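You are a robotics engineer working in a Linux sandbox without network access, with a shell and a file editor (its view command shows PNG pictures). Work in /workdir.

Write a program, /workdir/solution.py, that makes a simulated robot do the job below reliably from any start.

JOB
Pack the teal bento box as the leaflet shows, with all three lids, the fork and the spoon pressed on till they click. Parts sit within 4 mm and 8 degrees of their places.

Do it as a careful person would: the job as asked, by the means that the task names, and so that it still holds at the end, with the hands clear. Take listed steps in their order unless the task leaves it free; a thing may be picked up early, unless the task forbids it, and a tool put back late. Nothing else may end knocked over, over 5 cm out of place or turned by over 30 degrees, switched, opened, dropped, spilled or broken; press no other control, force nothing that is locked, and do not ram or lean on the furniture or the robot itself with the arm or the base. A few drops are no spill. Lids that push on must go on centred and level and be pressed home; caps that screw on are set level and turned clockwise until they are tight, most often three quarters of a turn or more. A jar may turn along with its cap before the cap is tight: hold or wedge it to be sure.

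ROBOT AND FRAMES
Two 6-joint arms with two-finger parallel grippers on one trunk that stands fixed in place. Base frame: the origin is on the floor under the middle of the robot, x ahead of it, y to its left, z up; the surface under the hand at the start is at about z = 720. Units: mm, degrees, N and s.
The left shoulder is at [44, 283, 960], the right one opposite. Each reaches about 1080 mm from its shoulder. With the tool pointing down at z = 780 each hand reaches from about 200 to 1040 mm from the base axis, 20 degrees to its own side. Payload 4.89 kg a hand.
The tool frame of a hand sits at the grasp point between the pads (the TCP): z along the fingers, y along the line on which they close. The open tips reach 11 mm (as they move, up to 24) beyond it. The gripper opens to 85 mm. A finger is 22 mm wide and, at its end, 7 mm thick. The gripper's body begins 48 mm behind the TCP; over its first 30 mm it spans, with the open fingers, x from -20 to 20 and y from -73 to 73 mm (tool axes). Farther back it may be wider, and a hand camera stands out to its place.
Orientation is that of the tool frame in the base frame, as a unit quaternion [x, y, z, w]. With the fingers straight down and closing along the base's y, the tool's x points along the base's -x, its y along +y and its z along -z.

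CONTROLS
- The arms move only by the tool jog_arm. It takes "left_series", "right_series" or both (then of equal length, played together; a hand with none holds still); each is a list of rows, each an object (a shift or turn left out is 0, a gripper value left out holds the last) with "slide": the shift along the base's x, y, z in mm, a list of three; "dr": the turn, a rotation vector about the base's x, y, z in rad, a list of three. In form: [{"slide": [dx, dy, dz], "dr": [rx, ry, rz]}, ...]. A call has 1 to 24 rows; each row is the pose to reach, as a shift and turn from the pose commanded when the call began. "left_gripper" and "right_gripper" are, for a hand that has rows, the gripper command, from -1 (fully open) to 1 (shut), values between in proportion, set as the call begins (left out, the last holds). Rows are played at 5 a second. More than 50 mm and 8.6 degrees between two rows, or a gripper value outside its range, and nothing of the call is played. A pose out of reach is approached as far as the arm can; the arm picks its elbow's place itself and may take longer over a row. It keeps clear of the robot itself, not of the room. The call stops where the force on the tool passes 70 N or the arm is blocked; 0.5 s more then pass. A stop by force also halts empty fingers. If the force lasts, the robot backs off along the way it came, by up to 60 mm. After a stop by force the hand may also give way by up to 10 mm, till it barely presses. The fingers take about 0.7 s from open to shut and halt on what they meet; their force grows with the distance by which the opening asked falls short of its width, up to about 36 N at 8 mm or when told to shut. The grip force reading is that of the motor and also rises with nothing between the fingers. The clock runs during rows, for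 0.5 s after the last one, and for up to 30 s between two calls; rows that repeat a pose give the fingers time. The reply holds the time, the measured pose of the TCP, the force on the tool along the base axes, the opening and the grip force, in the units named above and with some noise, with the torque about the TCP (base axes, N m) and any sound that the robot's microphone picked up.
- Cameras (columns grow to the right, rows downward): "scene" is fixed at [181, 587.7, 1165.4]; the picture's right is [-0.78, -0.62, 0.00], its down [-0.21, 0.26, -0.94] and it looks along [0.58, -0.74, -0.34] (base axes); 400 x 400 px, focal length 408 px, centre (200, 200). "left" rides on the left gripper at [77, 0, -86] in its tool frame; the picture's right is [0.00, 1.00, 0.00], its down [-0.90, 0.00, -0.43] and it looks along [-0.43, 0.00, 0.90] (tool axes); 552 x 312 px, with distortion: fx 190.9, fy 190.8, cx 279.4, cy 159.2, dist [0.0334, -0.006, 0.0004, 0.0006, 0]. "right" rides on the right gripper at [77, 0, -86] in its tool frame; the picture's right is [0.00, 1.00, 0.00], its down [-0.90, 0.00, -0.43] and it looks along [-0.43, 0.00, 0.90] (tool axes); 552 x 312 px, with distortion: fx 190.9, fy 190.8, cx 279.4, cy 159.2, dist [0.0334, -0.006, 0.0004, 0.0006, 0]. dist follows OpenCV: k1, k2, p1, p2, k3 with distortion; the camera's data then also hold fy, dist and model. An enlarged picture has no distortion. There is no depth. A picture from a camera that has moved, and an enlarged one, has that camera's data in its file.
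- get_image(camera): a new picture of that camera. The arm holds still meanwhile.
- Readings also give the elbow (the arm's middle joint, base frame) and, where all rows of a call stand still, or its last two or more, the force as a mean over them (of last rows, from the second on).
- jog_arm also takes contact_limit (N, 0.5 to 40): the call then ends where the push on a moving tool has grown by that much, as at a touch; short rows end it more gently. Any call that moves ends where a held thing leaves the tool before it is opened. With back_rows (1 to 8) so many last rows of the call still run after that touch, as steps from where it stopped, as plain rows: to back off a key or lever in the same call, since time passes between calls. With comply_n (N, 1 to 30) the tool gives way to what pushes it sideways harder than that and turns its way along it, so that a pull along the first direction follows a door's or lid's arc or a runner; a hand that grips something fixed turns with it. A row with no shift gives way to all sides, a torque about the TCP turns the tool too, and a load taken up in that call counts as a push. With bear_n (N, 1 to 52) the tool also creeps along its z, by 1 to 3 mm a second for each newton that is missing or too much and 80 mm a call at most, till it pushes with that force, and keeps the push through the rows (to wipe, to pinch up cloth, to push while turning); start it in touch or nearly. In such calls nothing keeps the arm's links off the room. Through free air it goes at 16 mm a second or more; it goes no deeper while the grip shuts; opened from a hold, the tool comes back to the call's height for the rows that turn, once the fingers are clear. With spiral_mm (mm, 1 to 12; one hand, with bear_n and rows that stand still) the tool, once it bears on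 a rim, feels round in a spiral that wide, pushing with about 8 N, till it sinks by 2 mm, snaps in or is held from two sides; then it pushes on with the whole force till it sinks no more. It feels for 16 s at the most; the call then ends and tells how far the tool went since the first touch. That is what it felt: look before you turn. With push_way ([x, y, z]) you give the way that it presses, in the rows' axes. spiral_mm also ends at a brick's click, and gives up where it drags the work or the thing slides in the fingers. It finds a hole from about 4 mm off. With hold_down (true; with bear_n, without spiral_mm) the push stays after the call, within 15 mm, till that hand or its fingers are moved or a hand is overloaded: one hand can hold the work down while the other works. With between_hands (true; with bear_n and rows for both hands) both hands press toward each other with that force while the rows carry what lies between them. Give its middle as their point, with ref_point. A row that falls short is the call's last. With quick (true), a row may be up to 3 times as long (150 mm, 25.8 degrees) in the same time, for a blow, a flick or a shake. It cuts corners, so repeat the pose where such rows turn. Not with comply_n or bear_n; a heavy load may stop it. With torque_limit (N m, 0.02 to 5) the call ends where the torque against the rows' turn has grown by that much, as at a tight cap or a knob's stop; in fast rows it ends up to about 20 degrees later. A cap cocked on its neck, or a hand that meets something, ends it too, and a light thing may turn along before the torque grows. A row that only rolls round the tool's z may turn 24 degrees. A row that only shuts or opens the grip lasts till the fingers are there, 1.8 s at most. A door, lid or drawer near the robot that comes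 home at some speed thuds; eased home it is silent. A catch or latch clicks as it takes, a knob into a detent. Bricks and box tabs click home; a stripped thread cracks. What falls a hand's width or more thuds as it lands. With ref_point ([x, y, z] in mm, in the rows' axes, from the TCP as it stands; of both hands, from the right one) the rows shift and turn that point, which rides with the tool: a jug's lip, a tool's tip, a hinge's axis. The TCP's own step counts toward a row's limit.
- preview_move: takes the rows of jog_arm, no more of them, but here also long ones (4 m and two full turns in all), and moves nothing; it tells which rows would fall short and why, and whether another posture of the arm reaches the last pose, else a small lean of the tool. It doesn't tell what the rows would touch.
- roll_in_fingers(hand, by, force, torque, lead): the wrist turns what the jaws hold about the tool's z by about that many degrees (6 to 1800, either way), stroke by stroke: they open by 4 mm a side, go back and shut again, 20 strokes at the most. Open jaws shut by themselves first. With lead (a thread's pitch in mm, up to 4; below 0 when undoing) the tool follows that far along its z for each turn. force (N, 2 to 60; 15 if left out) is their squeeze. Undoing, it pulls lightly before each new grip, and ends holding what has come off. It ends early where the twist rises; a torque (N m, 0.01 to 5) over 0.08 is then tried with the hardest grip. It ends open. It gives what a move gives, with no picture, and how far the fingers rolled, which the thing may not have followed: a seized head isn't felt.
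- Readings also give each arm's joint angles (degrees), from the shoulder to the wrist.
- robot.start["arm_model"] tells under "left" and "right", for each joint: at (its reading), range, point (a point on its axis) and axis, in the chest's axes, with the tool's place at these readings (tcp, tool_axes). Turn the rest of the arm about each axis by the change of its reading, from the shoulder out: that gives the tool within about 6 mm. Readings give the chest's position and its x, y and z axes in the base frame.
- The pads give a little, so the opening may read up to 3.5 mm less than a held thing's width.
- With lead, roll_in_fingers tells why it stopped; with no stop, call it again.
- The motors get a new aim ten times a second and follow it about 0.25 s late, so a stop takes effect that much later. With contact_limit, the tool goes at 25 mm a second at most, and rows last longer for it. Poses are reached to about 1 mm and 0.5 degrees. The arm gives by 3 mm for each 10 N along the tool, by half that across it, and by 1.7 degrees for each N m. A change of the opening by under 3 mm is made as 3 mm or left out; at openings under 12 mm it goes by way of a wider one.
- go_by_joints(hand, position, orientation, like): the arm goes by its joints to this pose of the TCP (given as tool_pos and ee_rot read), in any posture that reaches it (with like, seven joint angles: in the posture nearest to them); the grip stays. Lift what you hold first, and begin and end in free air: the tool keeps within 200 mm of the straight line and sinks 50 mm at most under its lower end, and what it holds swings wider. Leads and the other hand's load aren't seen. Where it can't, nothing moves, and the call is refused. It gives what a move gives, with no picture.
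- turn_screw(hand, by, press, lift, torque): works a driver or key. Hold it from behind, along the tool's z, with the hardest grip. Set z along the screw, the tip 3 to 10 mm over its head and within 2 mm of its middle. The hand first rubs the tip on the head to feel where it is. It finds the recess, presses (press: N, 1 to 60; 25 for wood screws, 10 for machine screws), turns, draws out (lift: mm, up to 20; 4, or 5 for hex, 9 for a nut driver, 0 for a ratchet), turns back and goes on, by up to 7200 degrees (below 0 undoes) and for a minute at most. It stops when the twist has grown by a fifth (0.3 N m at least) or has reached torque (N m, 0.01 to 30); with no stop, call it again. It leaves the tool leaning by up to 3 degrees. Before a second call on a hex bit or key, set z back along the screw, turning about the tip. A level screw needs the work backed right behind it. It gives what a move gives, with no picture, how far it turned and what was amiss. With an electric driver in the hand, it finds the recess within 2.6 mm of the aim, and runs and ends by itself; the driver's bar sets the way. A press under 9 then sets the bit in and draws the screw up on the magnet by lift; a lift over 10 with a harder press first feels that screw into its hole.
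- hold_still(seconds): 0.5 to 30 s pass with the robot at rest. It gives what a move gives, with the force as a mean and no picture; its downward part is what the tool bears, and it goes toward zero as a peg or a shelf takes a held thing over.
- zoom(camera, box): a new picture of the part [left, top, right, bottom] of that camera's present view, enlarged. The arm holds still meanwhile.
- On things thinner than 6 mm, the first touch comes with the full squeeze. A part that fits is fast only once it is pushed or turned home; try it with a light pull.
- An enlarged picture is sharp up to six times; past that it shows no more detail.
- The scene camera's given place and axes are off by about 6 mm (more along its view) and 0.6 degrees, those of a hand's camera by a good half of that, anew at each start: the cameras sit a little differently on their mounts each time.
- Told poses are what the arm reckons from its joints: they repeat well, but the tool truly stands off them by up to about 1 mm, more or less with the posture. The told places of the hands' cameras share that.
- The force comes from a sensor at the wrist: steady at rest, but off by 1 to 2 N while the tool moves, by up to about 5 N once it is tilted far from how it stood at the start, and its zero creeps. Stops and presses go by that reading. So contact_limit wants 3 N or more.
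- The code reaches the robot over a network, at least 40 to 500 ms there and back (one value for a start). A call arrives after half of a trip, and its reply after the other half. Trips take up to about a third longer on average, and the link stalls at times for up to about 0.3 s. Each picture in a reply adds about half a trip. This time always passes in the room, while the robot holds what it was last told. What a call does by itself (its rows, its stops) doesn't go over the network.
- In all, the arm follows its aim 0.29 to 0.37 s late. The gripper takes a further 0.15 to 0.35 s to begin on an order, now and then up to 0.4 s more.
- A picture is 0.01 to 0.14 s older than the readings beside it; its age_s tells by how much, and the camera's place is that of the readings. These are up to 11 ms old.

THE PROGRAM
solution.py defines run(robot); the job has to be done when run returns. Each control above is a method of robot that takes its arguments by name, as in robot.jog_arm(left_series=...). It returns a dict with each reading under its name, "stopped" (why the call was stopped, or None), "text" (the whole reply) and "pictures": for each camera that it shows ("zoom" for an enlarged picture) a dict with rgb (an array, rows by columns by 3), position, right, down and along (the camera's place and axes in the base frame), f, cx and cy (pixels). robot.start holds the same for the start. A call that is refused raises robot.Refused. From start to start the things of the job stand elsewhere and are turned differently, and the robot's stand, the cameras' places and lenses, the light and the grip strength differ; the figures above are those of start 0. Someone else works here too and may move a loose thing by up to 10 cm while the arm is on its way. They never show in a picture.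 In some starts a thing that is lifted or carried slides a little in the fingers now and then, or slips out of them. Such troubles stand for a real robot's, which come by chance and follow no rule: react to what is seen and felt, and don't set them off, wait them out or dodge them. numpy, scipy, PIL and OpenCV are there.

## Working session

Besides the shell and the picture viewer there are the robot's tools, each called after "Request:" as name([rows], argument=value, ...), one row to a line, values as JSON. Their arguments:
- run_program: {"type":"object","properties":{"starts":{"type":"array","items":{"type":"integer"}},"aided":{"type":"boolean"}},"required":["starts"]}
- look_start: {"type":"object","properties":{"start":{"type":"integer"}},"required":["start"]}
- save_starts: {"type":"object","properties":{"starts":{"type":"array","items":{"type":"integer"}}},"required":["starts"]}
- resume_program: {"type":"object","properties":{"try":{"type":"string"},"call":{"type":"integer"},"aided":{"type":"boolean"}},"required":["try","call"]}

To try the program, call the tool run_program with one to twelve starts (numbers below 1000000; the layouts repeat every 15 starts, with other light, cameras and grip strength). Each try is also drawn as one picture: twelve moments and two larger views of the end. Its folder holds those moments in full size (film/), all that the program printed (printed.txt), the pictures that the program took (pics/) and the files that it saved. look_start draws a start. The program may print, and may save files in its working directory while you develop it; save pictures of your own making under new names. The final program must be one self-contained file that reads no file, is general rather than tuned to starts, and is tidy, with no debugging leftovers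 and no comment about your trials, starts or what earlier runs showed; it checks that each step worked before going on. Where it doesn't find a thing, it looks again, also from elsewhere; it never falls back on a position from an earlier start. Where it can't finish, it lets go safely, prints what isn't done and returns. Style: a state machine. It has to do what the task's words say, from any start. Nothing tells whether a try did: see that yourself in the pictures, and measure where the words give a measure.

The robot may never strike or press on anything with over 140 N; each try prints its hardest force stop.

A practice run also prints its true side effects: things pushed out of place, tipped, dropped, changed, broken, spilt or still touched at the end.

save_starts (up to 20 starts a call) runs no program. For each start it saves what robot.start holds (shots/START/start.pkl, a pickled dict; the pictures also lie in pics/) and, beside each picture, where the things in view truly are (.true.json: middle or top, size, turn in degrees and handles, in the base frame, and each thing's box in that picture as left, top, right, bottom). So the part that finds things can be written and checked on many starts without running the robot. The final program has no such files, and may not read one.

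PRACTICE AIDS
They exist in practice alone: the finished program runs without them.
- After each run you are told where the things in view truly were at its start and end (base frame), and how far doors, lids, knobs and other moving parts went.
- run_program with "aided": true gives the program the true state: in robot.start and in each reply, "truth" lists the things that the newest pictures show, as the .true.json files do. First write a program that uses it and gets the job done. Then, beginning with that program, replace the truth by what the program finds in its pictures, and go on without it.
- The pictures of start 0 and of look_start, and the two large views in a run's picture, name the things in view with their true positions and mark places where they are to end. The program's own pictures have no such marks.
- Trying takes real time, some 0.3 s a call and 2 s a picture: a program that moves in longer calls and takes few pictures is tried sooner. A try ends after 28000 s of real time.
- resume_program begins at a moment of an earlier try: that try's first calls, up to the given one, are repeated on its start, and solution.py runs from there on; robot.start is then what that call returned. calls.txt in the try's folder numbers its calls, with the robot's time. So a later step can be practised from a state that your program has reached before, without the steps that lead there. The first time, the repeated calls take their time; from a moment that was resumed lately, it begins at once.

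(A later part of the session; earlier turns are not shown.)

Request:
run_program(starts=[412,413,414,415,416,417,418,419,420,421,422,423])

```text
start 412: the program ran to its end; ended at 1246 s after 578 calls; force stops 0; side effects: none; picture: runs/037_start412/film.png
truly, at the start (base frame, mm): green box divider middle [917.0, 265.0, 747.0], turned -90.0 degrees; green box divider middle [917.0, 230.0, 747.0], turned -90.0 degrees; tofu spread pot middle [1007.0, 170.0, 743.0], turned 73.0 degrees; pepper spread pot middle [977.0, 65.0, 743.0], turned -90.0 degrees; green broccoli cup middle [877.0, 168.0, 747.0], turned 50.0 degrees; yellow carrot cup middle [899.0, 31.0, 747.0], turned -143.0 degrees; pinwheel wrap middle [746.0, 223.0, 742.0], turned -94.0 degrees; red food pick middle [698.0, 54.0, 735.0], turned 62.0 degrees; pinwheel wrap middle [786.0, 41.0, 742.0], turned -46.0 degrees; red food pick middle [692.0, -20.0, 735.0], turned -103.0 degrees; blue ice pack middle [740.0, -266.0, 738.0], turned -111.0 degrees; purple pot lid middle [782.0, 142.0, 734.0], turned -65.0 degrees; purple pot lid middle [681.0, -81.0, 731.0], turned 1.0 degrees; green bento lid middle [929.0, -410.0, 746.0], turned -90.0 degrees; orange lunch fork middle [797.0, -406.0, 741.0], turned -90.0 degrees; pink lunch spoon middle [737.0, -406.0, 741.0], turned -90.0 degrees
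truly, at the end (base frame, mm): green box divider middle [899.0, -92.0, 751.0], turned -90.0 degrees; green box divider middle [898.0, -166.0, 751.0], turned -90.0 degrees; tofu spread pot middle [863.0, -204.0, 747.0], turned -116.0 degrees; pepper spread pot middle [937.0, -204.0, 747.0], turned -172.0 degrees; green broccoli cup middle [861.0, -128.0, 751.0], turned 135.0 degrees; yellow carrot cup middle [935.0, -129.0, 751.0], turned -150.0 degrees; pinwheel wrap middle [936.0, -54.0, 746.0], turned -82.0 degrees; red food pick middle [862.0, -53.0, 755.0], turned 78.0 degrees; red food pick middle [937.0, -53.0, 755.0], turned -14.0 degrees; blue ice pack middle [948.0, -130.0, 791.0], turned -90.0 degrees; purple pot lid middle [863.0, -204.0, 760.0], turned 14.0 degrees; purple pot lid middle [937.0, -204.0, 760.0], turned -175.0 degrees; green bento lid middle [899.0, -129.0, 789.0], turned -90.0 degrees; orange lunch fork middle [867.0, -130.0, 791.0], turned -90.0 degrees; pink lunch spoon middle [835.0, -131.0, 791.0], turned -90.0 degrees
Trouble: the tofu pot met something on its way down
Trouble: the tofu pot met something on its way down
Trouble: the tofu pot met something on its way down
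Trouble: the tofu pot met something on its way down
Trouble: the tofu pot met something on its way down
Trouble: the tofu pot met something on its way down
Trouble: the tofu pot met something on its way down
Trouble: the tofu pot met something on its way down
Trouble: the tofu pot met something on its way down
The box is packed.

start 413: the program ran to its end; ended at 1247 s after 584 calls; force stops 0; side effects: none; picture: runs/037_start413/film.png
truly, at the start (base frame, mm): green box divider middle [817.0, 365.0, 747.0], turned -90.0 degrees; green box divider middle [817.0, 330.0, 747.0], turned -90.0 degrees; tofu spread pot middle [934.0, 250.0, 740.0], turned -5.0 degrees; pepper spread pot middle [580.0, 12.0, 740.0], turned 115.0 degrees; green broccoli cup middle [799.0, 276.0, 747.0], turned 139.0 degrees; yellow carrot cup middle [797.0, 165.0, 747.0], turned -90.0 degrees; pinwheel wrap middle [704.0, 202.0, 742.0], turned 93.0 degrees; red food pick middle [621.0, 67.0, 735.0], turned -115.0 degrees; pinwheel wrap middle [621.0, 311.0, 742.0], turned -60.0 degrees; red food pick middle [632.0, -54.0, 735.0], turned -86.0 degrees; blue ice pack middle [634.0, -115.0, 738.0], turned 169.0 degrees; purple pot lid middle [714.0, 272.0, 734.0], turned 167.0 degrees; purple pot lid middle [637.0, 125.0, 734.0], turned 90.0 degrees; green bento lid middle [829.0, -310.0, 746.0], turned -90.0 degrees; orange lunch fork middle [697.0, -306.0, 741.0], turned -90.0 degrees; pink lunch spoon middle [637.0, -306.0, 741.0], turned -90.0 degrees
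truly, at the end (base frame, mm): green box divider middle [798.0, 7.0, 751.0], turned -90.0 degrees; green box divider middle [798.0, -67.0, 751.0], turned -90.0 degrees; tofu spread pot middle [760.0, -106.0, 747.0], turned -57.0 degrees; pepper spread pot middle [836.0, -105.0, 747.0], turned 27.0 degrees; green broccoli cup middle [760.0, -29.0, 751.0], turned -176.0 degrees; yellow carrot cup middle [834.0, -30.0, 751.0], turned -130.0 degrees; pinwheel wrap middle [834.0, 45.0, 746.0], turned 56.0 degrees; red food pick middle [834.0, 45.0, 755.0], turned 173.0 degrees; pinwheel wrap middle [760.0, 46.0, 746.0], turned -26.0 degrees; red food pick middle [759.0, 46.0, 755.0], turned 84.0 degrees; blue ice pack middle [846.0, -29.0, 791.0], turned -90.0 degrees; purple pot lid middle [760.0, -106.0, 760.0], turned -96.0 degrees; purple pot lid middle [836.0, -105.0, 760.0], turned 9.0 degrees; green bento lid middle [798.0, -30.0, 789.0], turned -90.0 degrees; orange lunch fork middle [766.0, -31.0, 791.0], turned -89.0 degrees; pink lunch spoon middle [734.0, -32.0, 791.0], turned -89.0 degrees
Trouble: stopped in row 5 (left hand): the held thing left the tool; the commanded pose is now the measured one
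Trouble: stopped in row 9 (left hand): the held thing left the tool; the commanded pose is now the measured one
Trouble: stopped in row 9 (right hand): the held thing left the tool; the commanded pose is now the measured one
The box is packed.

start 414: the program ran to its end; ended at 945 s after 490 calls; force stops 0; side effects: none; picture: runs/037_start414/film.png
truly, at the start (base frame, mm): green box divider middle [917.0, 365.0, 747.0], turned -90.0 degrees; green box divider middle [917.0, 330.0, 747.0], turned -90.0 degrees; tofu spread pot middle [1015.0, 264.0, 743.0], turned -62.0 degrees; pepper spread pot middle [1001.0, 178.0, 743.0], turned 75.0 degrees; green broccoli cup middle [897.0, 260.0, 747.0], turned -90.0 degrees; yellow carrot cup middle [908.0, 144.0, 747.0], turned -161.0 degrees; pinwheel wrap middle [817.0, 260.0, 742.0], turned -90.0 degrees; red food pick middle [692.0, 144.0, 735.0], turned 82.0 degrees; pinwheel wrap middle [825.0, 148.0, 742.0], turned -137.0 degrees; red food pick middle [693.0, 97.0, 735.0], turned 102.0 degrees; blue ice pack middle [696.0, -21.0, 738.0], turned -98.0 degrees; purple pot lid middle [743.0, 269.0, 734.0], turned -104.0 degrees; purple pot lid middle [800.0, 397.0, 732.0], turned 94.0 degrees; green bento lid middle [970.0, -387.0, 746.0], turned -34.0 degrees; orange lunch fork middle [797.0, -306.0, 741.0], turned -90.0 degrees; pink lunch spoon middle [737.0, -306.0, 741.0], turned -90.0 degrees
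truly, at the end (base frame, mm): green box divider middle [898.0, -66.0, 751.0], turned -90.0 degrees; green box divider middle [899.0, 7.0, 751.0], turned -90.0 degrees; tofu spread pot middle [862.0, -105.0, 747.0], turned -95.0 degrees; green broccoli cup middle [861.0, -29.0, 751.0], turned -170.0 degrees; yellow carrot cup middle [935.0, -29.0, 751.0], turned 151.0 degrees; pinwheel wrap middle [933.0, 45.0, 746.0], turned -104.0 degrees; red food pick middle [862.0, 46.0, 755.0], turned 77.0 degrees; pinwheel wrap middle [862.0, 46.0, 746.0], turned -173.0 degrees; red food pick middle [934.0, 45.0, 755.0], turned 97.0 degrees; blue ice pack middle [947.0, -30.0, 791.0], turned -89.0 degrees; purple pot lid middle [935.0, -104.0, 760.0], turned -111.0 degrees; purple pot lid middle [862.0, -105.0, 760.0], turned -99.0 degrees; green bento lid middle [898.0, -30.0, 789.0], turned -90.0 degrees; orange lunch fork middle [866.0, -31.0, 791.0], turned -90.0 degrees; pink lunch spoon middle [834.0, -31.0, 791.0], turned -90.0 degrees; black sign middle [718.0, -615.0, 762.0], turned -90.0 degrees
Trouble: stopped in row 5 (left hand): the held thing left the tool; the commanded pose is now the measured one
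The box is packed.

start 415: the program ran to its end; ended at 843 s after 412 calls; force stops 0; side effects: none; picture: runs/037_start415/film.png
truly, at the start (base frame, mm): green box divider middle [867.0, 365.0, 747.0], turned -90.0 degrees; green box divider middle [867.0, 330.0, 747.0], turned -90.0 degrees; tofu spread pot middle [969.0, 266.0, 743.0], turned -18.0 degrees; pepper spread pot middle [923.0, 178.0, 743.0], turned 37.0 degrees; green broccoli cup middle [756.0, 205.0, 747.0], turned -81.0 degrees; yellow carrot cup middle [847.0, 210.0, 747.0], turned 176.0 degrees; pinwheel wrap middle [752.0, 354.0, 742.0], turned -110.0 degrees; red food pick middle [655.0, 292.0, 735.0], turned 77.0 degrees; pinwheel wrap middle [631.0, -93.0, 739.0], turned 61.0 degrees; red food pick middle [705.0, -117.0, 735.0], turned -25.0 degrees; blue ice pack middle [834.0, -209.0, 738.0], turned 173.0 degrees; purple pot lid middle [643.0, 45.0, 734.0], turned 20.0 degrees; purple pot lid middle [647.0, 147.0, 734.0], turned 46.0 degrees; green bento lid middle [942.0, -378.0, 745.0], turned -159.0 degrees; orange lunch fork middle [747.0, -306.0, 741.0], turned -90.0 degrees; pink lunch spoon middle [687.0, -306.0, 741.0], turned -90.0 degrees
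truly, at the end (base frame, mm): green box divider middle [848.0, 7.0, 751.0], turned -90.0 degrees; green box divider middle [848.0, -67.0, 751.0], turned -90.0 degrees; tofu spread pot middle [811.0, -104.0, 747.0], turned -32.0 degrees; pepper spread pot middle [885.0, -105.0, 747.0], turned -9.0 degrees; green broccoli cup middle [811.0, -29.0, 751.0], turned -17.0 degrees; yellow carrot cup middle [884.0, -30.0, 751.0], turned 128.0 degrees; pinwheel wrap middle [885.0, 45.0, 746.0], turned 175.0 degrees; red food pick middle [884.0, 46.0, 755.0], turned 105.0 degrees; pinwheel wrap middle [811.0, 46.0, 746.0], turned 102.0 degrees; red food pick middle [811.0, 46.0, 755.0], turned 164.0 degrees; blue ice pack middle [897.0, -30.0, 791.0], turned 90.0 degrees; purple pot lid middle [885.0, -105.0, 760.0], turned 131.0 degrees; purple pot lid middle [811.0, -104.0, 760.0], turned 0.0 degrees; green bento lid middle [848.0, -30.0, 789.0], turned -90.0 degrees; orange lunch fork middle [816.0, -31.0, 791.0], turned -90.0 degrees; pink lunch spoon middle [784.0, -31.0, 791.0], turned -91.0 degrees
The box is packed.

start 416: the program ran to its end; ended at 909 s after 456 calls; force stops 0; side effects: none; picture: runs/037_start416/film.png
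truly, at the start (base frame, mm): green box divider middle [917.0, 315.0, 747.0], turned -90.0 degrees; green box divider middle [917.0, 280.0, 747.0], turned -90.0 degrees; tofu spread pot middle [1004.0, 158.0, 743.0], turned 121.0 degrees; pepper spread pot middle [886.0, 100.0, 743.0], turned 20.0 degrees; green broccoli cup middle [909.0, 228.0, 747.0], turned 92.0 degrees; yellow carrot cup middle [738.0, 244.0, 747.0], turned -11.0 degrees; pinwheel wrap middle [811.0, 173.0, 742.0], turned 2.0 degrees; red food pick middle [774.0, 302.0, 735.0], turned -114.0 degrees; pinwheel wrap middle [678.0, -37.0, 738.0], turned 98.0 degrees; red food pick middle [836.0, -220.0, 735.0], turned -162.0 degrees; blue ice pack middle [723.0, -140.0, 738.0], turned 17.0 degrees; purple pot lid middle [737.0, 165.0, 734.0], turned 90.0 degrees; purple pot lid middle [747.0, 36.0, 734.0], turned -60.0 degrees; green bento lid middle [929.0, -360.0, 746.0], turned -90.0 degrees; orange lunch fork middle [797.0, -356.0, 741.0], turned -90.0 degrees; pink lunch spoon middle [737.0, -356.0, 741.0], turned -90.0 degrees
truly, at the end (base frame, mm): green box divider middle [899.0, -115.0, 751.0], turned -90.0 degrees; green box divider middle [899.0, -41.0, 751.0], turned -90.0 degrees; tofu spread pot middle [862.0, -153.0, 747.0], turned 28.0 degrees; pepper spread pot middle [936.0, -153.0, 747.0], turned -44.0 degrees; green broccoli cup middle [861.0, -78.0, 751.0], turned 51.0 degrees; yellow carrot cup middle [936.0, -78.0, 751.0], turned -23.0 degrees; pinwheel wrap middle [860.0, -3.0, 746.0], turned -34.0 degrees; red food pick middle [935.0, -4.0, 755.0], turned 79.0 degrees; pinwheel wrap middle [935.0, -5.0, 746.0], turned 22.0 degrees; red food pick middle [859.0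, -3.0, 755.0], turned 87.0 degrees; blue ice pack middle [947.0, -79.0, 791.0], turned -90.0 degrees; purple pot lid middle [862.0, -153.0, 760.0], turned -87.0 degrees; purple pot lid middle [936.0, -153.0, 760.0], turned -89.0 degrees; green bento lid middle [898.0, -79.0, 789.0], turned -90.0 degrees; orange lunch fork middle [866.0, -80.0, 791.0], turned -90.0 degrees; pink lunch spoon middle [834.0, -80.0, 791.0], turned -90.0 degrees
The box is packed.

start 417: the program ran to its end; ended at 955 s after 469 calls; force stops 0; side effects: none; picture: runs/037_start417/film.png
truly, at the start (base frame, mm): green box divider middle [817.0, 365.0, 747.0], turned -90.0 degrees; green box divider middle [817.0, 330.0, 747.0], turned -90.0 degrees; tofu spread pot middle [910.0, 241.0, 743.0], turned 163.0 degrees; pepper spread pot middle [877.0, 165.0, 743.0], turned -90.0 degrees; green broccoli cup middle [837.0, 266.0, 747.0], turned -8.0 degrees; yellow carrot cup middle [728.0, 152.0, 747.0], turned -179.0 degrees; pinwheel wrap middle [708.0, 274.0, 742.0], turned 127.0 degrees; red food pick middle [782.0, 190.0, 735.0], turned 89.0 degrees; pinwheel wrap middle [598.0, 24.0, 742.0], turned 26.0 degrees; red food pick middle [696.0, -130.0, 735.0], turned -179.0 degrees; blue ice pack middle [605.0, -126.0, 738.0], turned 82.0 degrees; purple pot lid middle [666.0, 371.0, 734.0], turned 32.0 degrees; purple pot lid middle [590.0, 135.0, 734.0], turned 24.0 degrees; green bento lid middle [829.0, -310.0, 746.0], turned -90.0 degrees; orange lunch fork middle [697.0, -306.0, 741.0], turned -90.0 degrees; pink lunch spoon middle [637.0, -306.0, 741.0], turned -90.0 degrees
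truly, at the end (base frame, mm): green box divider middle [798.0, 7.0, 751.0], turned -90.0 degrees; green box divider middle [799.0, -67.0, 751.0], turned -90.0 degrees; tofu spread pot middle [761.0, -105.0, 747.0], turned 169.0 degrees; pepper spread pot middle [836.0, -105.0, 747.0], turned -179.0 degrees; green broccoli cup middle [761.0, -29.0, 751.0], turned -64.0 degrees; yellow carrot cup middle [835.0, -29.0, 751.0], turned -165.0 degrees; pinwheel wrap middle [761.0, 45.0, 746.0], turned 165.0 degrees; red food pick middle [835.0, 45.0, 755.0], turned 106.0 degrees; pinwheel wrap middle [835.0, 45.0, 746.0], turned -12.0 degrees; red food pick middle [761.0, 45.0, 755.0], turned 74.0 degrees; blue ice pack middle [847.0, -30.0, 791.0], turned 90.0 degrees; purple pot lid middle [761.0, -105.0, 760.0], turned -36.0 degrees; purple pot lid middle [836.0, -105.0, 760.0], turned -155.0 degrees; green bento lid middle [798.0, -30.0, 789.0], turned -90.0 degrees; orange lunch fork middle [766.0, -31.0, 791.0], turned -90.0 degrees; pink lunch spoon middle [734.0, -32.0, 791.0], turned -90.0 degrees
Trouble: the fingers did not get hold of the pick
The box is packed.

start 418: the program ran to its end; ended at 939 s after 465 calls; force stops 0; side effects: none; picture: runs/037_start418/film.png
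truly, at the start (base frame, mm): green box divider middle [817.0, 265.0, 747.0], turned -90.0 degrees; green box divider middle [817.0, 230.0, 747.0], turned -90.0 degrees; tofu spread pot middle [931.0, 179.0, 740.0], turned -85.0 degrees; pepper spread pot middle [909.0, 61.0, 743.0], turned -84.0 degrees; green broccoli cup middle [797.0, 160.0, 747.0], turned -90.0 degrees; yellow carrot cup middle [619.0, 29.0, 747.0], turned -144.0 degrees; pinwheel wrap middle [723.0, 190.0, 742.0], turned -79.0 degrees; red food pick middle [821.0, 55.0, 735.0], turned -38.0 degrees; pinwheel wrap middle [703.0, 252.0, 742.0], turned 103.0 degrees; red food pick middle [584.0, 178.0, 726.0], turned -1.0 degrees; blue ice pack middle [636.0, -212.0, 738.0], turned -46.0 degrees; purple pot lid middle [645.0, 175.0, 734.0], turned 107.0 degrees; purple pot lid middle [717.0, 43.0, 734.0], turned 162.0 degrees; green bento lid middle [822.0, -467.0, 746.0], turned 83.0 degrees; orange lunch fork middle [697.0, -406.0, 741.0], turned -90.0 degrees; pink lunch spoon middle [637.0, -406.0, 741.0], turned -90.0 degrees
truly, at the end (base frame, mm): green box divider middle [799.0, -93.0, 751.0], turned -90.0 degrees; green box divider middle [799.0, -166.0, 751.0], turned -90.0 degrees; tofu spread pot middle [763.0, -204.0, 747.0], turned -73.0 degrees; green broccoli cup middle [761.0, -129.0, 751.0], turned -136.0 degrees; yellow carrot cup middle [835.0, -129.0, 751.0], turned -131.0 degrees; pinwheel wrap middle [837.0, -55.0, 746.0], turned -101.0 degrees; red food pick middle [836.0, -55.0, 755.0], turned 71.0 degrees; pinwheel wrap middle [763.0, -55.0, 746.0], turned 49.0 degrees; red food pick middle [763.0, -54.0, 755.0], turned 107.0 degrees; blue ice pack middle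 [848.0, -129.0, 790.0], turned 90.0 degrees; purple pot lid middle [763.0, -204.0, 760.0], turned 121.0 degrees; purple pot lid middle [836.0, -204.0, 760.0], turned 50.0 degrees; green bento lid middle [798.0, -129.0, 788.0], turned -90.0 degrees; orange lunch fork middle [766.0, -130.0, 790.0], turned -90.0 degrees; pink lunch spoon middle [734.0, -131.0, 790.0], turned -90.0 degrees; red pusher middle [692.0, 440.0, 763.0], turned -90.0 degrees
Trouble: the spoon did not enter its seat
The box is packed.

start 419: the program ran to its end; ended at 927 s after 463 calls; force stops 0; side effects: none; picture: runs/037_start419/film.png
truly, at the start (base frame, mm): green box divider middle [817.0, 415.0, 747.0], turned -90.0 degrees; green box divider middle [817.0, 380.0, 747.0], turned -90.0 degrees; tofu spread pot middle [939.0, 293.0, 739.0], turned -23.0 degrees; pepper spread pot middle [877.0, 215.0, 743.0], turned -90.0 degrees; green broccoli cup middle [797.0, 310.0, 747.0], turned -90.0 degrees; yellow carrot cup middle [797.0, 215.0, 747.0], turned -90.0 degrees; pinwheel wrap middle [717.0, 310.0, 742.0], turned -90.0 degrees; pinwheel wrap middle [704.0, 224.0, 742.0], turned -30.0 degrees; red food pick middle [565.0, 86.0, 726.0], turned -169.0 degrees; blue ice pack middle [604.0, -73.0, 738.0], turned -44.0 degrees; purple pot lid middle [650.0, 343.0, 734.0], turned -103.0 degrees; purple pot lid middle [615.0, 207.0, 734.0], turned 37.0 degrees; green bento lid middle [829.0, -260.0, 746.0], turned -90.0 degrees; orange lunch fork middle [697.0, -256.0, 741.0], turned -90.0 degrees; pink lunch spoon middle [637.0, -256.0, 741.0], turned -90.0 degrees; white prep board middle [757.0, 20.0, 736.0], turned -90.0 degrees
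truly, at the end (base frame, mm): green box divider middle [798.0, 56.0, 751.0], turned -90.0 degrees; green box divider middle [799.0, -17.0, 751.0], turned -90.0 degrees; tofu spread pot middle [762.0, -55.0, 747.0], turned -152.0 degrees; pepper spread pot middle [836.0, -56.0, 747.0], turned -135.0 degrees; green broccoli cup middle [761.0, 19.0, 751.0], turned -149.0 degrees; yellow carrot cup middle [834.0, 19.0, 751.0], turned -30.0 degrees; pinwheel wrap middle [761.0, 95.0, 746.0], turned -47.0 degrees; pinwheel wrap middle [833.0, 95.0, 746.0], turned -75.0 degrees; red food pick middle [833.0, 95.0, 755.0], turned -155.0 degrees; blue ice pack middle [847.0, 19.0, 791.0], turned -90.0 degrees; purple pot lid middle [836.0, -56.0, 760.0], turned -156.0 degrees; purple pot lid middle [762.0, -55.0, 760.0], turned -12.0 degrees; green bento lid middle [797.0, 20.0, 789.0], turned -90.0 degrees; orange lunch fork middle [765.0, 19.0, 791.0], turned -90.0 degrees; pink lunch spoon middle [733.0, 18.0, 791.0], turned -90.0 degrees; black sign middle [618.0, -565.0, 762.0], turned -90.0 degrees
Trouble: the fingers did not get hold of the tofu pot
The box is packed.

start 420: the program ran to its end; ended at 981 s after 483 calls; force stops 0; side effects: none; picture: runs/037_start420/film.png
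truly, at the start (base frame, mm): green box divider middle [817.0, 215.0, 747.0], turned -90.0 degrees; green box divider middle [817.0, 180.0, 747.0], turned -90.0 degrees; tofu spread pot middle [937.0, 151.0, 739.0], turned 167.0 degrees; pepper spread pot middle [895.0, 61.0, 743.0], turned -179.0 degrees; green broccoli cup middle [699.0, 211.0, 747.0], turned -168.0 degrees; yellow carrot cup middle [817.0, -12.0, 747.0], turned -21.0 degrees; pinwheel wrap middle [652.0, 137.0, 742.0], turned 86.0 degrees; red food pick middle [606.0, -187.0, 735.0], turned 97.0 degrees; pinwheel wrap middle [631.0, 55.0, 742.0], turned 63.0 degrees; red food pick middle [699.0, 17.0, 735.0], turned 34.0 degrees; blue ice pack middle [664.0, -265.0, 738.0], turned -104.0 degrees; purple pot lid middle [795.0, 101.0, 734.0], turned -39.0 degrees; purple pot lid middle [622.0, -41.0, 734.0], turned -10.0 degrees; green bento lid middle [825.0, -448.0, 746.0], turned 83.0 degrees; orange lunch fork middle [697.0, -456.0, 741.0], turned -90.0 degrees; pink lunch spoon middle [637.0, -456.0, 741.0], turned -90.0 degrees
truly, at the end (base frame, mm): green box divider middle [799.0, -143.0, 751.0], turned -90.0 degrees; green box divider middle [800.0, -217.0, 751.0], turned -90.0 degrees; tofu spread pot middle [762.0, -256.0, 747.0], turned 153.0 degrees; green broccoli cup middle [761.0, -179.0, 751.0], turned -77.0 degrees; yellow carrot cup middle [835.0, -181.0, 751.0], turned -97.0 degrees; pinwheel wrap middle [762.0, -105.0, 746.0], turned 39.0 degrees; red food pick middle [762.0, -104.0, 755.0], turned 78.0 degrees; pinwheel wrap middle [835.0, -105.0, 746.0], turned 85.0 degrees; red food pick middle [835.0, -105.0, 755.0], turned 77.0 degrees; blue ice pack middle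 [848.0, -180.0, 791.0], turned -90.0 degrees; purple pot lid middle [762.0, -256.0, 760.0], turned -23.0 degrees; purple pot lid middle [837.0, -255.0, 760.0], turned 85.0 degrees; green bento lid middle [799.0, -180.0, 789.0], turned -90.0 degrees; orange lunch fork middle [767.0, -181.0, 791.0], turned -89.0 degrees; pink lunch spoon middle [735.0, -182.0, 791.0], turned -90.0 degrees; red pusher middle [692.0, 390.0, 763.0], turned -90.0 degrees
Trouble: the fingers did not get hold of the wrap
The box is packed.

start 421: the program ran to its end; ended at 995 s after 469 calls; force stops 0; side effects: none; picture: runs/037_start421/film.png
truly, at the start (base frame, mm): green box divider middle [867.0, 265.0, 747.0], turned -90.0 degrees; green box divider middle [867.0, 230.0, 747.0], turned -90.0 degrees; tofu spread pot middle [986.0, 177.0, 739.0], turned 94.0 degrees; pepper spread pot middle [936.0, 46.0, 743.0], turned 36.0 degrees; green broccoli cup middle [863.0, 158.0, 747.0], turned -81.0 degrees; yellow carrot cup middle [664.0, 218.0, 747.0], turned -14.0 degrees; pinwheel wrap middle [652.0, -99.0, 742.0], turned 2.0 degrees; red food pick middle [769.0, 103.0, 735.0], turned 91.0 degrees; pinwheel wrap middle [822.0, 83.0, 742.0], turned 77.0 degrees; red food pick middle [835.0, 37.0, 735.0], turned -84.0 degrees; blue ice pack middle [674.0, -224.0, 738.0], turned 32.0 degrees; purple pot lid middle [744.0, 191.0, 734.0], turned 78.0 degrees; purple pot lid middle [650.0, 43.0, 734.0], turned 167.0 degrees; green bento lid middle [901.0, -455.0, 746.0], turned -88.0 degrees; orange lunch fork middle [747.0, -406.0, 741.0], turned -90.0 degrees; pink lunch spoon middle [687.0, -406.0, 741.0], turned -90.0 degrees
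truly, at the end (base frame, mm): green box divider middle [849.0, -167.0, 751.0], turned -90.0 degrees; green box divider middle [849.0, -93.0, 751.0], turned -90.0 degrees; tofu spread pot middle [812.0, -205.0, 747.0], turned 16.0 degrees; pepper spread pot middle [886.0, -205.0, 747.0], turned -45.0 degrees; green broccoli cup middle [810.0, -130.0, 751.0], turned -146.0 degrees; yellow carrot cup middle [884.0, -130.0, 751.0], turned -1.0 degrees; pinwheel wrap middle [884.0, -55.0, 746.0], turned 48.0 degrees; blue ice pack middle [897.0, -129.0, 790.0], turned 90.0 degrees; purple pot lid middle [812.0, -205.0, 760.0], turned -160.0 degrees; purple pot lid middle [886.0, -205.0, 760.0], turned -160.0 degrees; green bento lid middle [848.0, -130.0, 788.0], turned -90.0 degrees; orange lunch fork middle [816.0, -131.0, 790.0], turned -90.0 degrees; pink lunch spoon middle [784.0, -131.0, 790.0], turned -89.0 degrees; red pusher middle [742.0, 440.0, 763.0], turned -90.0 degrees; black wiper cage middle [762.0, 550.0, 750.0], turned -90.0 degrees; black sign middle [668.0, -715.0, 762.0], turned -90.0 degrees
Trouble: the big lid did not enter its seat
The box is packed.

start 422: the program ran to its end; ended at 1025 s after 515 calls; force stops 0; side effects: none; picture: runs/037_start422/film.png
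truly, at the start (base frame, mm): green box divider middle [817.0, 365.0, 747.0], turned -90.0 degrees; green box divider middle [817.0, 330.0, 747.0], turned -90.0 degrees; tofu spread pot middle [714.0, 245.0, 743.0], turned -101.0 degrees; pepper spread pot middle [909.0, 161.0, 743.0], turned -14.0 degrees; green broccoli cup middle [835.0, 238.0, 747.0], turned -147.0 degrees; yellow carrot cup middle [797.0, 165.0, 747.0], turned -90.0 degrees; pinwheel wrap middle [611.0, 295.0, 742.0], turned -12.0 degrees; red food pick middle [706.0, 318.0, 735.0], turned 95.0 degrees; pinwheel wrap middle [706.0, 128.0, 742.0], turned -155.0 degrees; red food pick middle [778.0, -164.0, 735.0], turned 107.0 degrees; blue ice pack middle [607.0, -122.0, 738.0], turned 71.0 degrees; purple pot lid middle [914.0, 252.0, 734.0], turned 177.0 degrees; purple pot lid middle [609.0, 108.0, 734.0], turned 92.0 degrees; green bento lid middle [848.0, -373.0, 746.0], turned 95.0 degrees; orange lunch fork middle [697.0, -306.0, 741.0], turned -90.0 degrees; pink lunch spoon middle [637.0, -306.0, 741.0], turned -90.0 degrees
truly, at the end (base frame, mm): green box divider middle [799.0, 7.0, 751.0], turned -90.0 degrees; green box divider middle [799.0, -67.0, 751.0], turned -90.0 degrees; tofu spread pot middle [763.0, -106.0, 747.0], turned -169.0 degrees; pepper spread pot middle [837.0, -105.0, 747.0], turned -67.0 degrees; green broccoli cup middle [763.0, -31.0, 751.0], turned 154.0 degrees; yellow carrot cup middle [835.0, -30.0, 751.0], turned -135.0 degrees; pinwheel wrap middle [836.0, 45.0, 746.0], turned 42.0 degrees; red food pick middle [836.0, 45.0, 755.0], turned 106.0 degrees; pinwheel wrap middle [762.0, 44.0, 746.0], turned -156.0 degrees; blue ice pack middle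 [847.0, -31.0, 791.0], turned 90.0 degrees; purple pot lid middle [763.0, -106.0, 760.0], turned -81.0 degrees; purple pot lid middle [837.0, -105.0, 760.0], turned -91.0 degrees; green bento lid middle [798.0, -30.0, 789.0], turned -89.0 degrees; orange lunch fork middle [767.0, -32.0, 791.0], turned -89.0 degrees; pink lunch spoon middle [735.0, -32.0, 791.0], turned -90.0 degrees; black sign middle [618.0, -615.0, 762.0], turned -90.0 degrees
Trouble: stopped in row 8 (left hand): the held thing left the tool; the commanded pose is now the measured one
Trouble: stopped in row 5 (left hand): the held thing left the tool; the commanded pose is now the measured one
The box is packed.

start 423: the program ran to its end; ended at 753 s after 403 calls; force stops 0; side effects: none; picture: runs/037_start423/film.png
truly, at the start (base frame, mm): green box divider middle [817.0, 315.0, 747.0], turned -90.0 degrees; green box divider middle [817.0, 280.0, 747.0], turned -90.0 degrees; tofu spread pot middle [935.0, 203.0, 739.0], turned 64.0 degrees; pepper spread pot middle [877.0, 115.0, 743.0], turned -90.0 degrees; green broccoli cup middle [790.0, 229.0, 747.0], turned -61.0 degrees; yellow carrot cup middle [653.0, 279.0, 747.0], turned 172.0 degrees; pinwheel wrap middle [708.0, 134.0, 742.0], turned 92.0 degrees; red food pick middle [817.0, 121.0, 735.0], turned -127.0 degrees; pinwheel wrap middle [581.0, 254.0, 739.0], turned 21.0 degrees; red food pick middle [790.0, 61.0, 735.0], turned 173.0 degrees; blue ice pack middle [614.0, -195.0, 738.0], turned 57.0 degrees; purple pot lid middle [586.0, -45.0, 732.0], turned -91.0 degrees; purple pot lid middle [616.0, 93.0, 734.0], turned -103.0 degrees; green bento lid middle [829.0, -360.0, 746.0],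 turned -90.0 degrees; orange lunch fork middle [697.0, -356.0, 741.0], turned -90.0 degrees; pink lunch spoon middle [637.0, -356.0, 741.0], turned -90.0 degrees
truly, at the end (base frame, mm): green box divider middle [799.0, -42.0, 751.0], turned -90.0 degrees; green box divider middle [799.0, -116.0, 751.0], turned -90.0 degrees; tofu spread pot middle [761.0, -154.0, 747.0], turned -20.0 degrees; pepper spread pot middle [836.0, -154.0, 747.0], turned -120.0 degrees; green broccoli cup middle [761.0, -80.0, 751.0], turned -92.0 degrees; yellow carrot cup middle [834.0, -79.0, 751.0], turned 174.0 degrees; pinwheel wrap middle [835.0, -4.0, 746.0], turned 67.0 degrees; red food pick middle [835.0, -4.0, 755.0], turned 102.0 degrees; pinwheel wrap middle [762.0, -3.0, 746.0], turned -2.0 degrees; red food pick middle [761.0, -4.0, 755.0], turned 146.0 degrees; blue ice pack middle [847.0, -79.0, 791.0], turned 90.0 degrees; purple pot lid middle [836.0, -154.0, 760.0], turned 92.0 degrees; purple pot lid middle [761.0, -154.0, 760.0], turned -121.0 degrees; green bento lid middle [798.0, -79.0, 789.0], turned -90.0 degrees; orange lunch fork middle [766.0, -80.0, 791.0], turned -90.0 degrees; pink lunch spoon middle [734.0, -80.0, 791.0], turned -90.0 degrees
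The box is packed.
```

```bash
cd /workdir && ls && cmp solution.py dev/final_037.py && echo same && wc solution.py && ls -d */ | head -50
```

```text
dev
pics
runs
shots
solution.py
src
start0
same
  2457  15511 126097 solution.py
dev/
pics/
runs/
shots/
src/
start0/
```

```bash
cd /workdir; cat dev/pm.py
```

```text
import sys,glob,json,os,numpy as np
from PIL import Image,ImageDraw
def zooms(run):
    fs=sorted(glob.glob(f'/workdir/runs/{run}/pics/*_zoom.png'),key=lambda f:int(os.path.basename(f).split('_')[0]))
    calls=[l.split() for l in open(f'/workdir/runs/{run}/calls.txt')]
    zc=[(int(c[0]),float(c[1])) for c in calls if c[3]=='zoom']
    return fs,zc
if __name__=='__main__':
    run=sys.argv[1]; fs,zc=zooms(run)
    if len(sys.argv)==2:
        print(len(fs),len(zc))
        for i,(f,c) in enumerate(zip(fs,zc)):
            j=json.load(open(f[:-4]+'.json')); p=np.array(j['position']); a=np.array(j['along'])
            print(i,c[0],int(c[1]),p.round().astype(int).tolist(),int(j['f']),end=' | ' if i%3<2 else '\n')
    else:
        idx=[]
        for a in sys.argv[2].split(','):
            idx+=list(range(int(a.split('-')[0]),int(a.split('-')[-1])+1))
        cols=int(sys.argv[3]) if len(sys.argv)>3 else 4; W=1600//cols if cols>2 else 700; H=int(W*312/552)
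        M=Image.new('RGB',(W*cols,H*((len(idx)+cols-1)//cols)))
        for k,i in enumerate(idx):
            im=Image.open(fs[i]).convert('RGB').resize((W,H),Image.LANCZOS); d=ImageDraw.Draw(im); d.rectangle((0,0,120,12),fill='black'); d.text((2,0),f'#{i} c{zc[i][0]} {zc[i][1]:.0f}s',fill='yellow')
            M.paste(im,(k%cols*W,k//cols*H))
        M.save('/tmp/m.png')
```

```bash
cd /workdir && ls runs | tail -15; cat runs/037_start412/printed.txt; python dev/pm.py 037_start412
```

```text
036_start503
036_start504
036_start505
037_start412
037_start413
037_start414
037_start415
037_start416
037_start417
037_start418
037_start419
037_start420
037_start421
037_start422
037_start423
Trouble: the tofu pot met something on its way down
Trouble: the tofu pot met something on its way down
Trouble: the tofu pot met something on its way down
Trouble: the tofu pot met something on its way down
Trouble: the tofu pot met something on its way down
Trouble: the tofu pot met something on its way down
Trouble: the tofu pot met something on its way down
Trouble: the tofu pot met something on its way down
Trouble: the tofu pot met something on its way down
The box is packed.
157 157
0 4 9 [563, -81, 1166] 244 | 1 6 12 [811, -131, 1019] 355 | 2 8 18 [902, -220, 1029] 355
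3 11 25 [843, -160, 1148] 355 | 4 13 28 [862, -71, 1020] 355 | 5 15 33 [931, -151, 1059] 355
6 20 51 [813, -130, 1020] 355 | 7 23 60 [903, -39, 1029] 355 | 8 26 69 [842, -100, 1150] 355
9 28 73 [862, -190, 1020] 355 | 10 30 76 [916, -99, 1060] 355 | 11 32 78 [950, -11, 1119] 368
12 34 81 [947, 210, 1119] 368 | 13 36 84 [737, 210, 1119] 368 | 14 38 87 [738, -20, 1119] 368
15 43 104 [968, -241, 1119] 368 | 16 45 107 [948, -471, 1119] 368 | 17 47 110 [737, -470, 1119] 368
18 49 113 [738, -240, 1119] 368 | 19 53 129 [772, 279, 901] 342 | 20 55 131 [785, 229, 835] 303
21 60 142 [766, -167, 867] 251 | 22 69 161 [766, -168, 835] 301 | 23 71 164 [753, -118, 905] 341
24 73 168 [800, 315, 891] 302 | 25 75 171 [792, 265, 850] 295 | 26 80 181 [773, -92, 882] 243
27 89 200 [773, -92, 851] 295 | 28 91 203 [782, -43, 892] 299 | 29 94 213 [827, -200, 996] 288
30 96 218 [827, -60, 996] 283 | 31 98 223 [948, -69, 996] 268 | 32 100 226 [967, -199, 996] 283
33 103 234 [860, 45, 845] 535 | 34 105 236 [881, -2, 826] 571 | 35 111 250 [858, -117, 862] 387
36 113 252 [835, -165, 861] 319 | 37 120 267 [858, -116, 838] 574 | 38 122 269 [835, -165, 849] 485
39 126 283 [921, 225, 859] 592 | 40 128 285 [897, 176, 840] 650 | 41 133 296 [721, 85, 878] 432
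42 139 305 [720, 86, 877] 430 | 43 145 315 [718, 87, 874] 424 | 44 151 326 [843, 136, 862] 461
45 158 338 [842, 137, 840] 675 | 46 160 340 [876, 180, 860] 610 | 47 163 350 [828, -201, 997] 288
48 165 354 [828, -61, 997] 283 | 49 167 359 [948, -68, 997] 268 | 50 169 362 [967, -199, 996] 283
51 176 385 [729, 82, 878] 452 | 52 182 394 [729, 83, 878] 456 | 53 188 404 [728, 83, 879] 459
54 194 415 [857, 135, 880] 459 | 55 201 427 [857, 135, 856] 631 | 56 203 429 [892, 178, 877] 602
57 206 439 [827, -200, 997] 290 | 58 208 444 [828, -60, 996] 283 | 59 210 449 [948, -67, 996] 268
60 212 452 [967, -201, 996] 283 | 61 219 474 [726, 76, 890] 452 | 62 225 484 [728, 76, 892] 459
63 231 494 [724, 77, 895] 469 | 64 237 505 [711, 228, 884] 495 | 65 239 507 [739, 275, 885] 402
66 246 519 [711, 227, 861] 682 | 67 248 521 [738, 275, 881] 662 | 68 251 531 [827, -200, 996] 290
69 253 535 [828, -60, 997] 284 | 70 255 540 [948, -67, 996] 267 | 71 257 543 [967, -201, 996] 281
72 264 565 [923, -126, 890] 415 | 73 271 580 [923, -127, 865] 556 | 74 273 582 [869, -116, 878] 508
75 276 594 [666, -162, 883] 567 | 76 278 596 [718, -146, 883] 607 | 77 284 613 [875, -137, 888] 453
78 291 627 [874, -141, 881] 547 | 79 293 629 [854, -193, 902] 520 | 80 299 643 [854, -205, 887] 724
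81 301 645 [878, -255, 907] 686 | 82 303 651 [701, 129, 874] 522 | 83 305 653 [723, 77, 867] 580
84 311 667 [919, -274, 886] 443 | 85 318 681 [919, -275, 877] 547 | 86 320 683 [865, -288, 897] 515
87 326 699 [786, -206, 898] 670 | 88 328 701 [811, -256, 918] 669 | 89 330 706 [816, -7, 871] 468
90 332 708 [845, -56, 865] 521 | 91 337 718 [873, -210, 880] 391 | 92 344 731 [872, -210, 865] 510
93 346 733 [848, -161, 878] 476 | 94 348 738 [776, 141, 855] 459 | 95 350 740 [797, 90, 838] 499
96 356 754 [922, -222, 873] 365 | 97 363 768 [922, -223, 850] 510 | 98 365 770 [868, -231, 862] 452
99 368 778 [716, 137, 871] 580 | 100 370 780 [666, 164, 857] 620 | 101 376 793 [871, -135, 887] 442
102 383 806 [872, -134, 866] 627 | 103 385 808 [847, -85, 877] 578 | 104 387 812 [755, -25, 889] 614
105 389 815 [711, 10, 878] 627 | 106 394 825 [809, 2, 906] 469 | 107 401 839 [809, 1, 889] 640
108 403 841 [788, -51, 897] 633 | 109 405 863 [714, -97, 918] 964 | 110 407 865 [712, -48, 917] 952
111 413 898 [814, -17, 888] 706 | 112 420 910 [816, -17, 884] 952 | 113 422 912 [763, -35, 886] 955
114 428 939 [805, -59, 845] 660 | 115 435 953 [803, -58, 840] 952 | 116 437 955 [825, -108, 858] 940
117 439 969 [638, 29, 885] 970 | 118 441 971 [641, 85, 885] 961 | 119 447 986 [815, -18, 890] 710
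120 454 998 [815, -17, 884] 952 | 121 456 1000 [762, -35, 886] 956 | 122 462 1017 [732, -61, 844] 654
123 469 1032 [731, -61, 840] 954 | 124 471 1034 [754, -109, 858] 942 | 125 473 1038 [828, -201, 996] 274
126 475 1042 [828, -61, 997] 290 | 127 477 1046 [948, -68, 996] 277 | 128 479 1049 [968, -201, 997] 272
129 481 1054 [878, -341, 950] 244 | 130 483 1057 [928, -325, 925] 243 | 131 488 1067 [897, -68, 933] 244
132 495 1081 [897, -44, 962] 243 | 133 497 1083 [848, -60, 993] 244 | 134 500 1091 [664, -330, 872] 349
135 502 1093 [704, -362, 848] 377 | 136 507 1104 [947, -240, 889] 312 | 137 514 1118 [947, -240, 888] 364
138 516 1120 [896, -224, 918] 334 | 139 518 1125 [745, -431, 902] 318 | 140 520 1127 [794, -456, 896] 334
141 525 1137 [866, -181, 932] 280 | 142 532 1151 [866, -181, 937] 316 | 143 534 1153 [816, -157, 952] 315
144 540 1168 [790, -118, 929] 537 | 145 542 1170 [815, -168, 949] 565 | 146 544 1177 [686, -431, 902] 315
147 546 1179 [737, -456, 895] 332 | 148 551 1189 [834, -181, 932] 278 | 149 558 1203 [835, -183, 931] 305
150 560 1205 [784, -157, 952] 310 | 151 566 1219 [761, -136, 929] 532 | 152 568 1221 [797, -178, 949] 570
153 570 1225 [829, -201, 996] 274 | 154 572 1229 [829, -61, 996] 288 | 155 574 1233 [950, -69, 997] 276
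156 576 1236 [968, -200, 997] 272 | 
```

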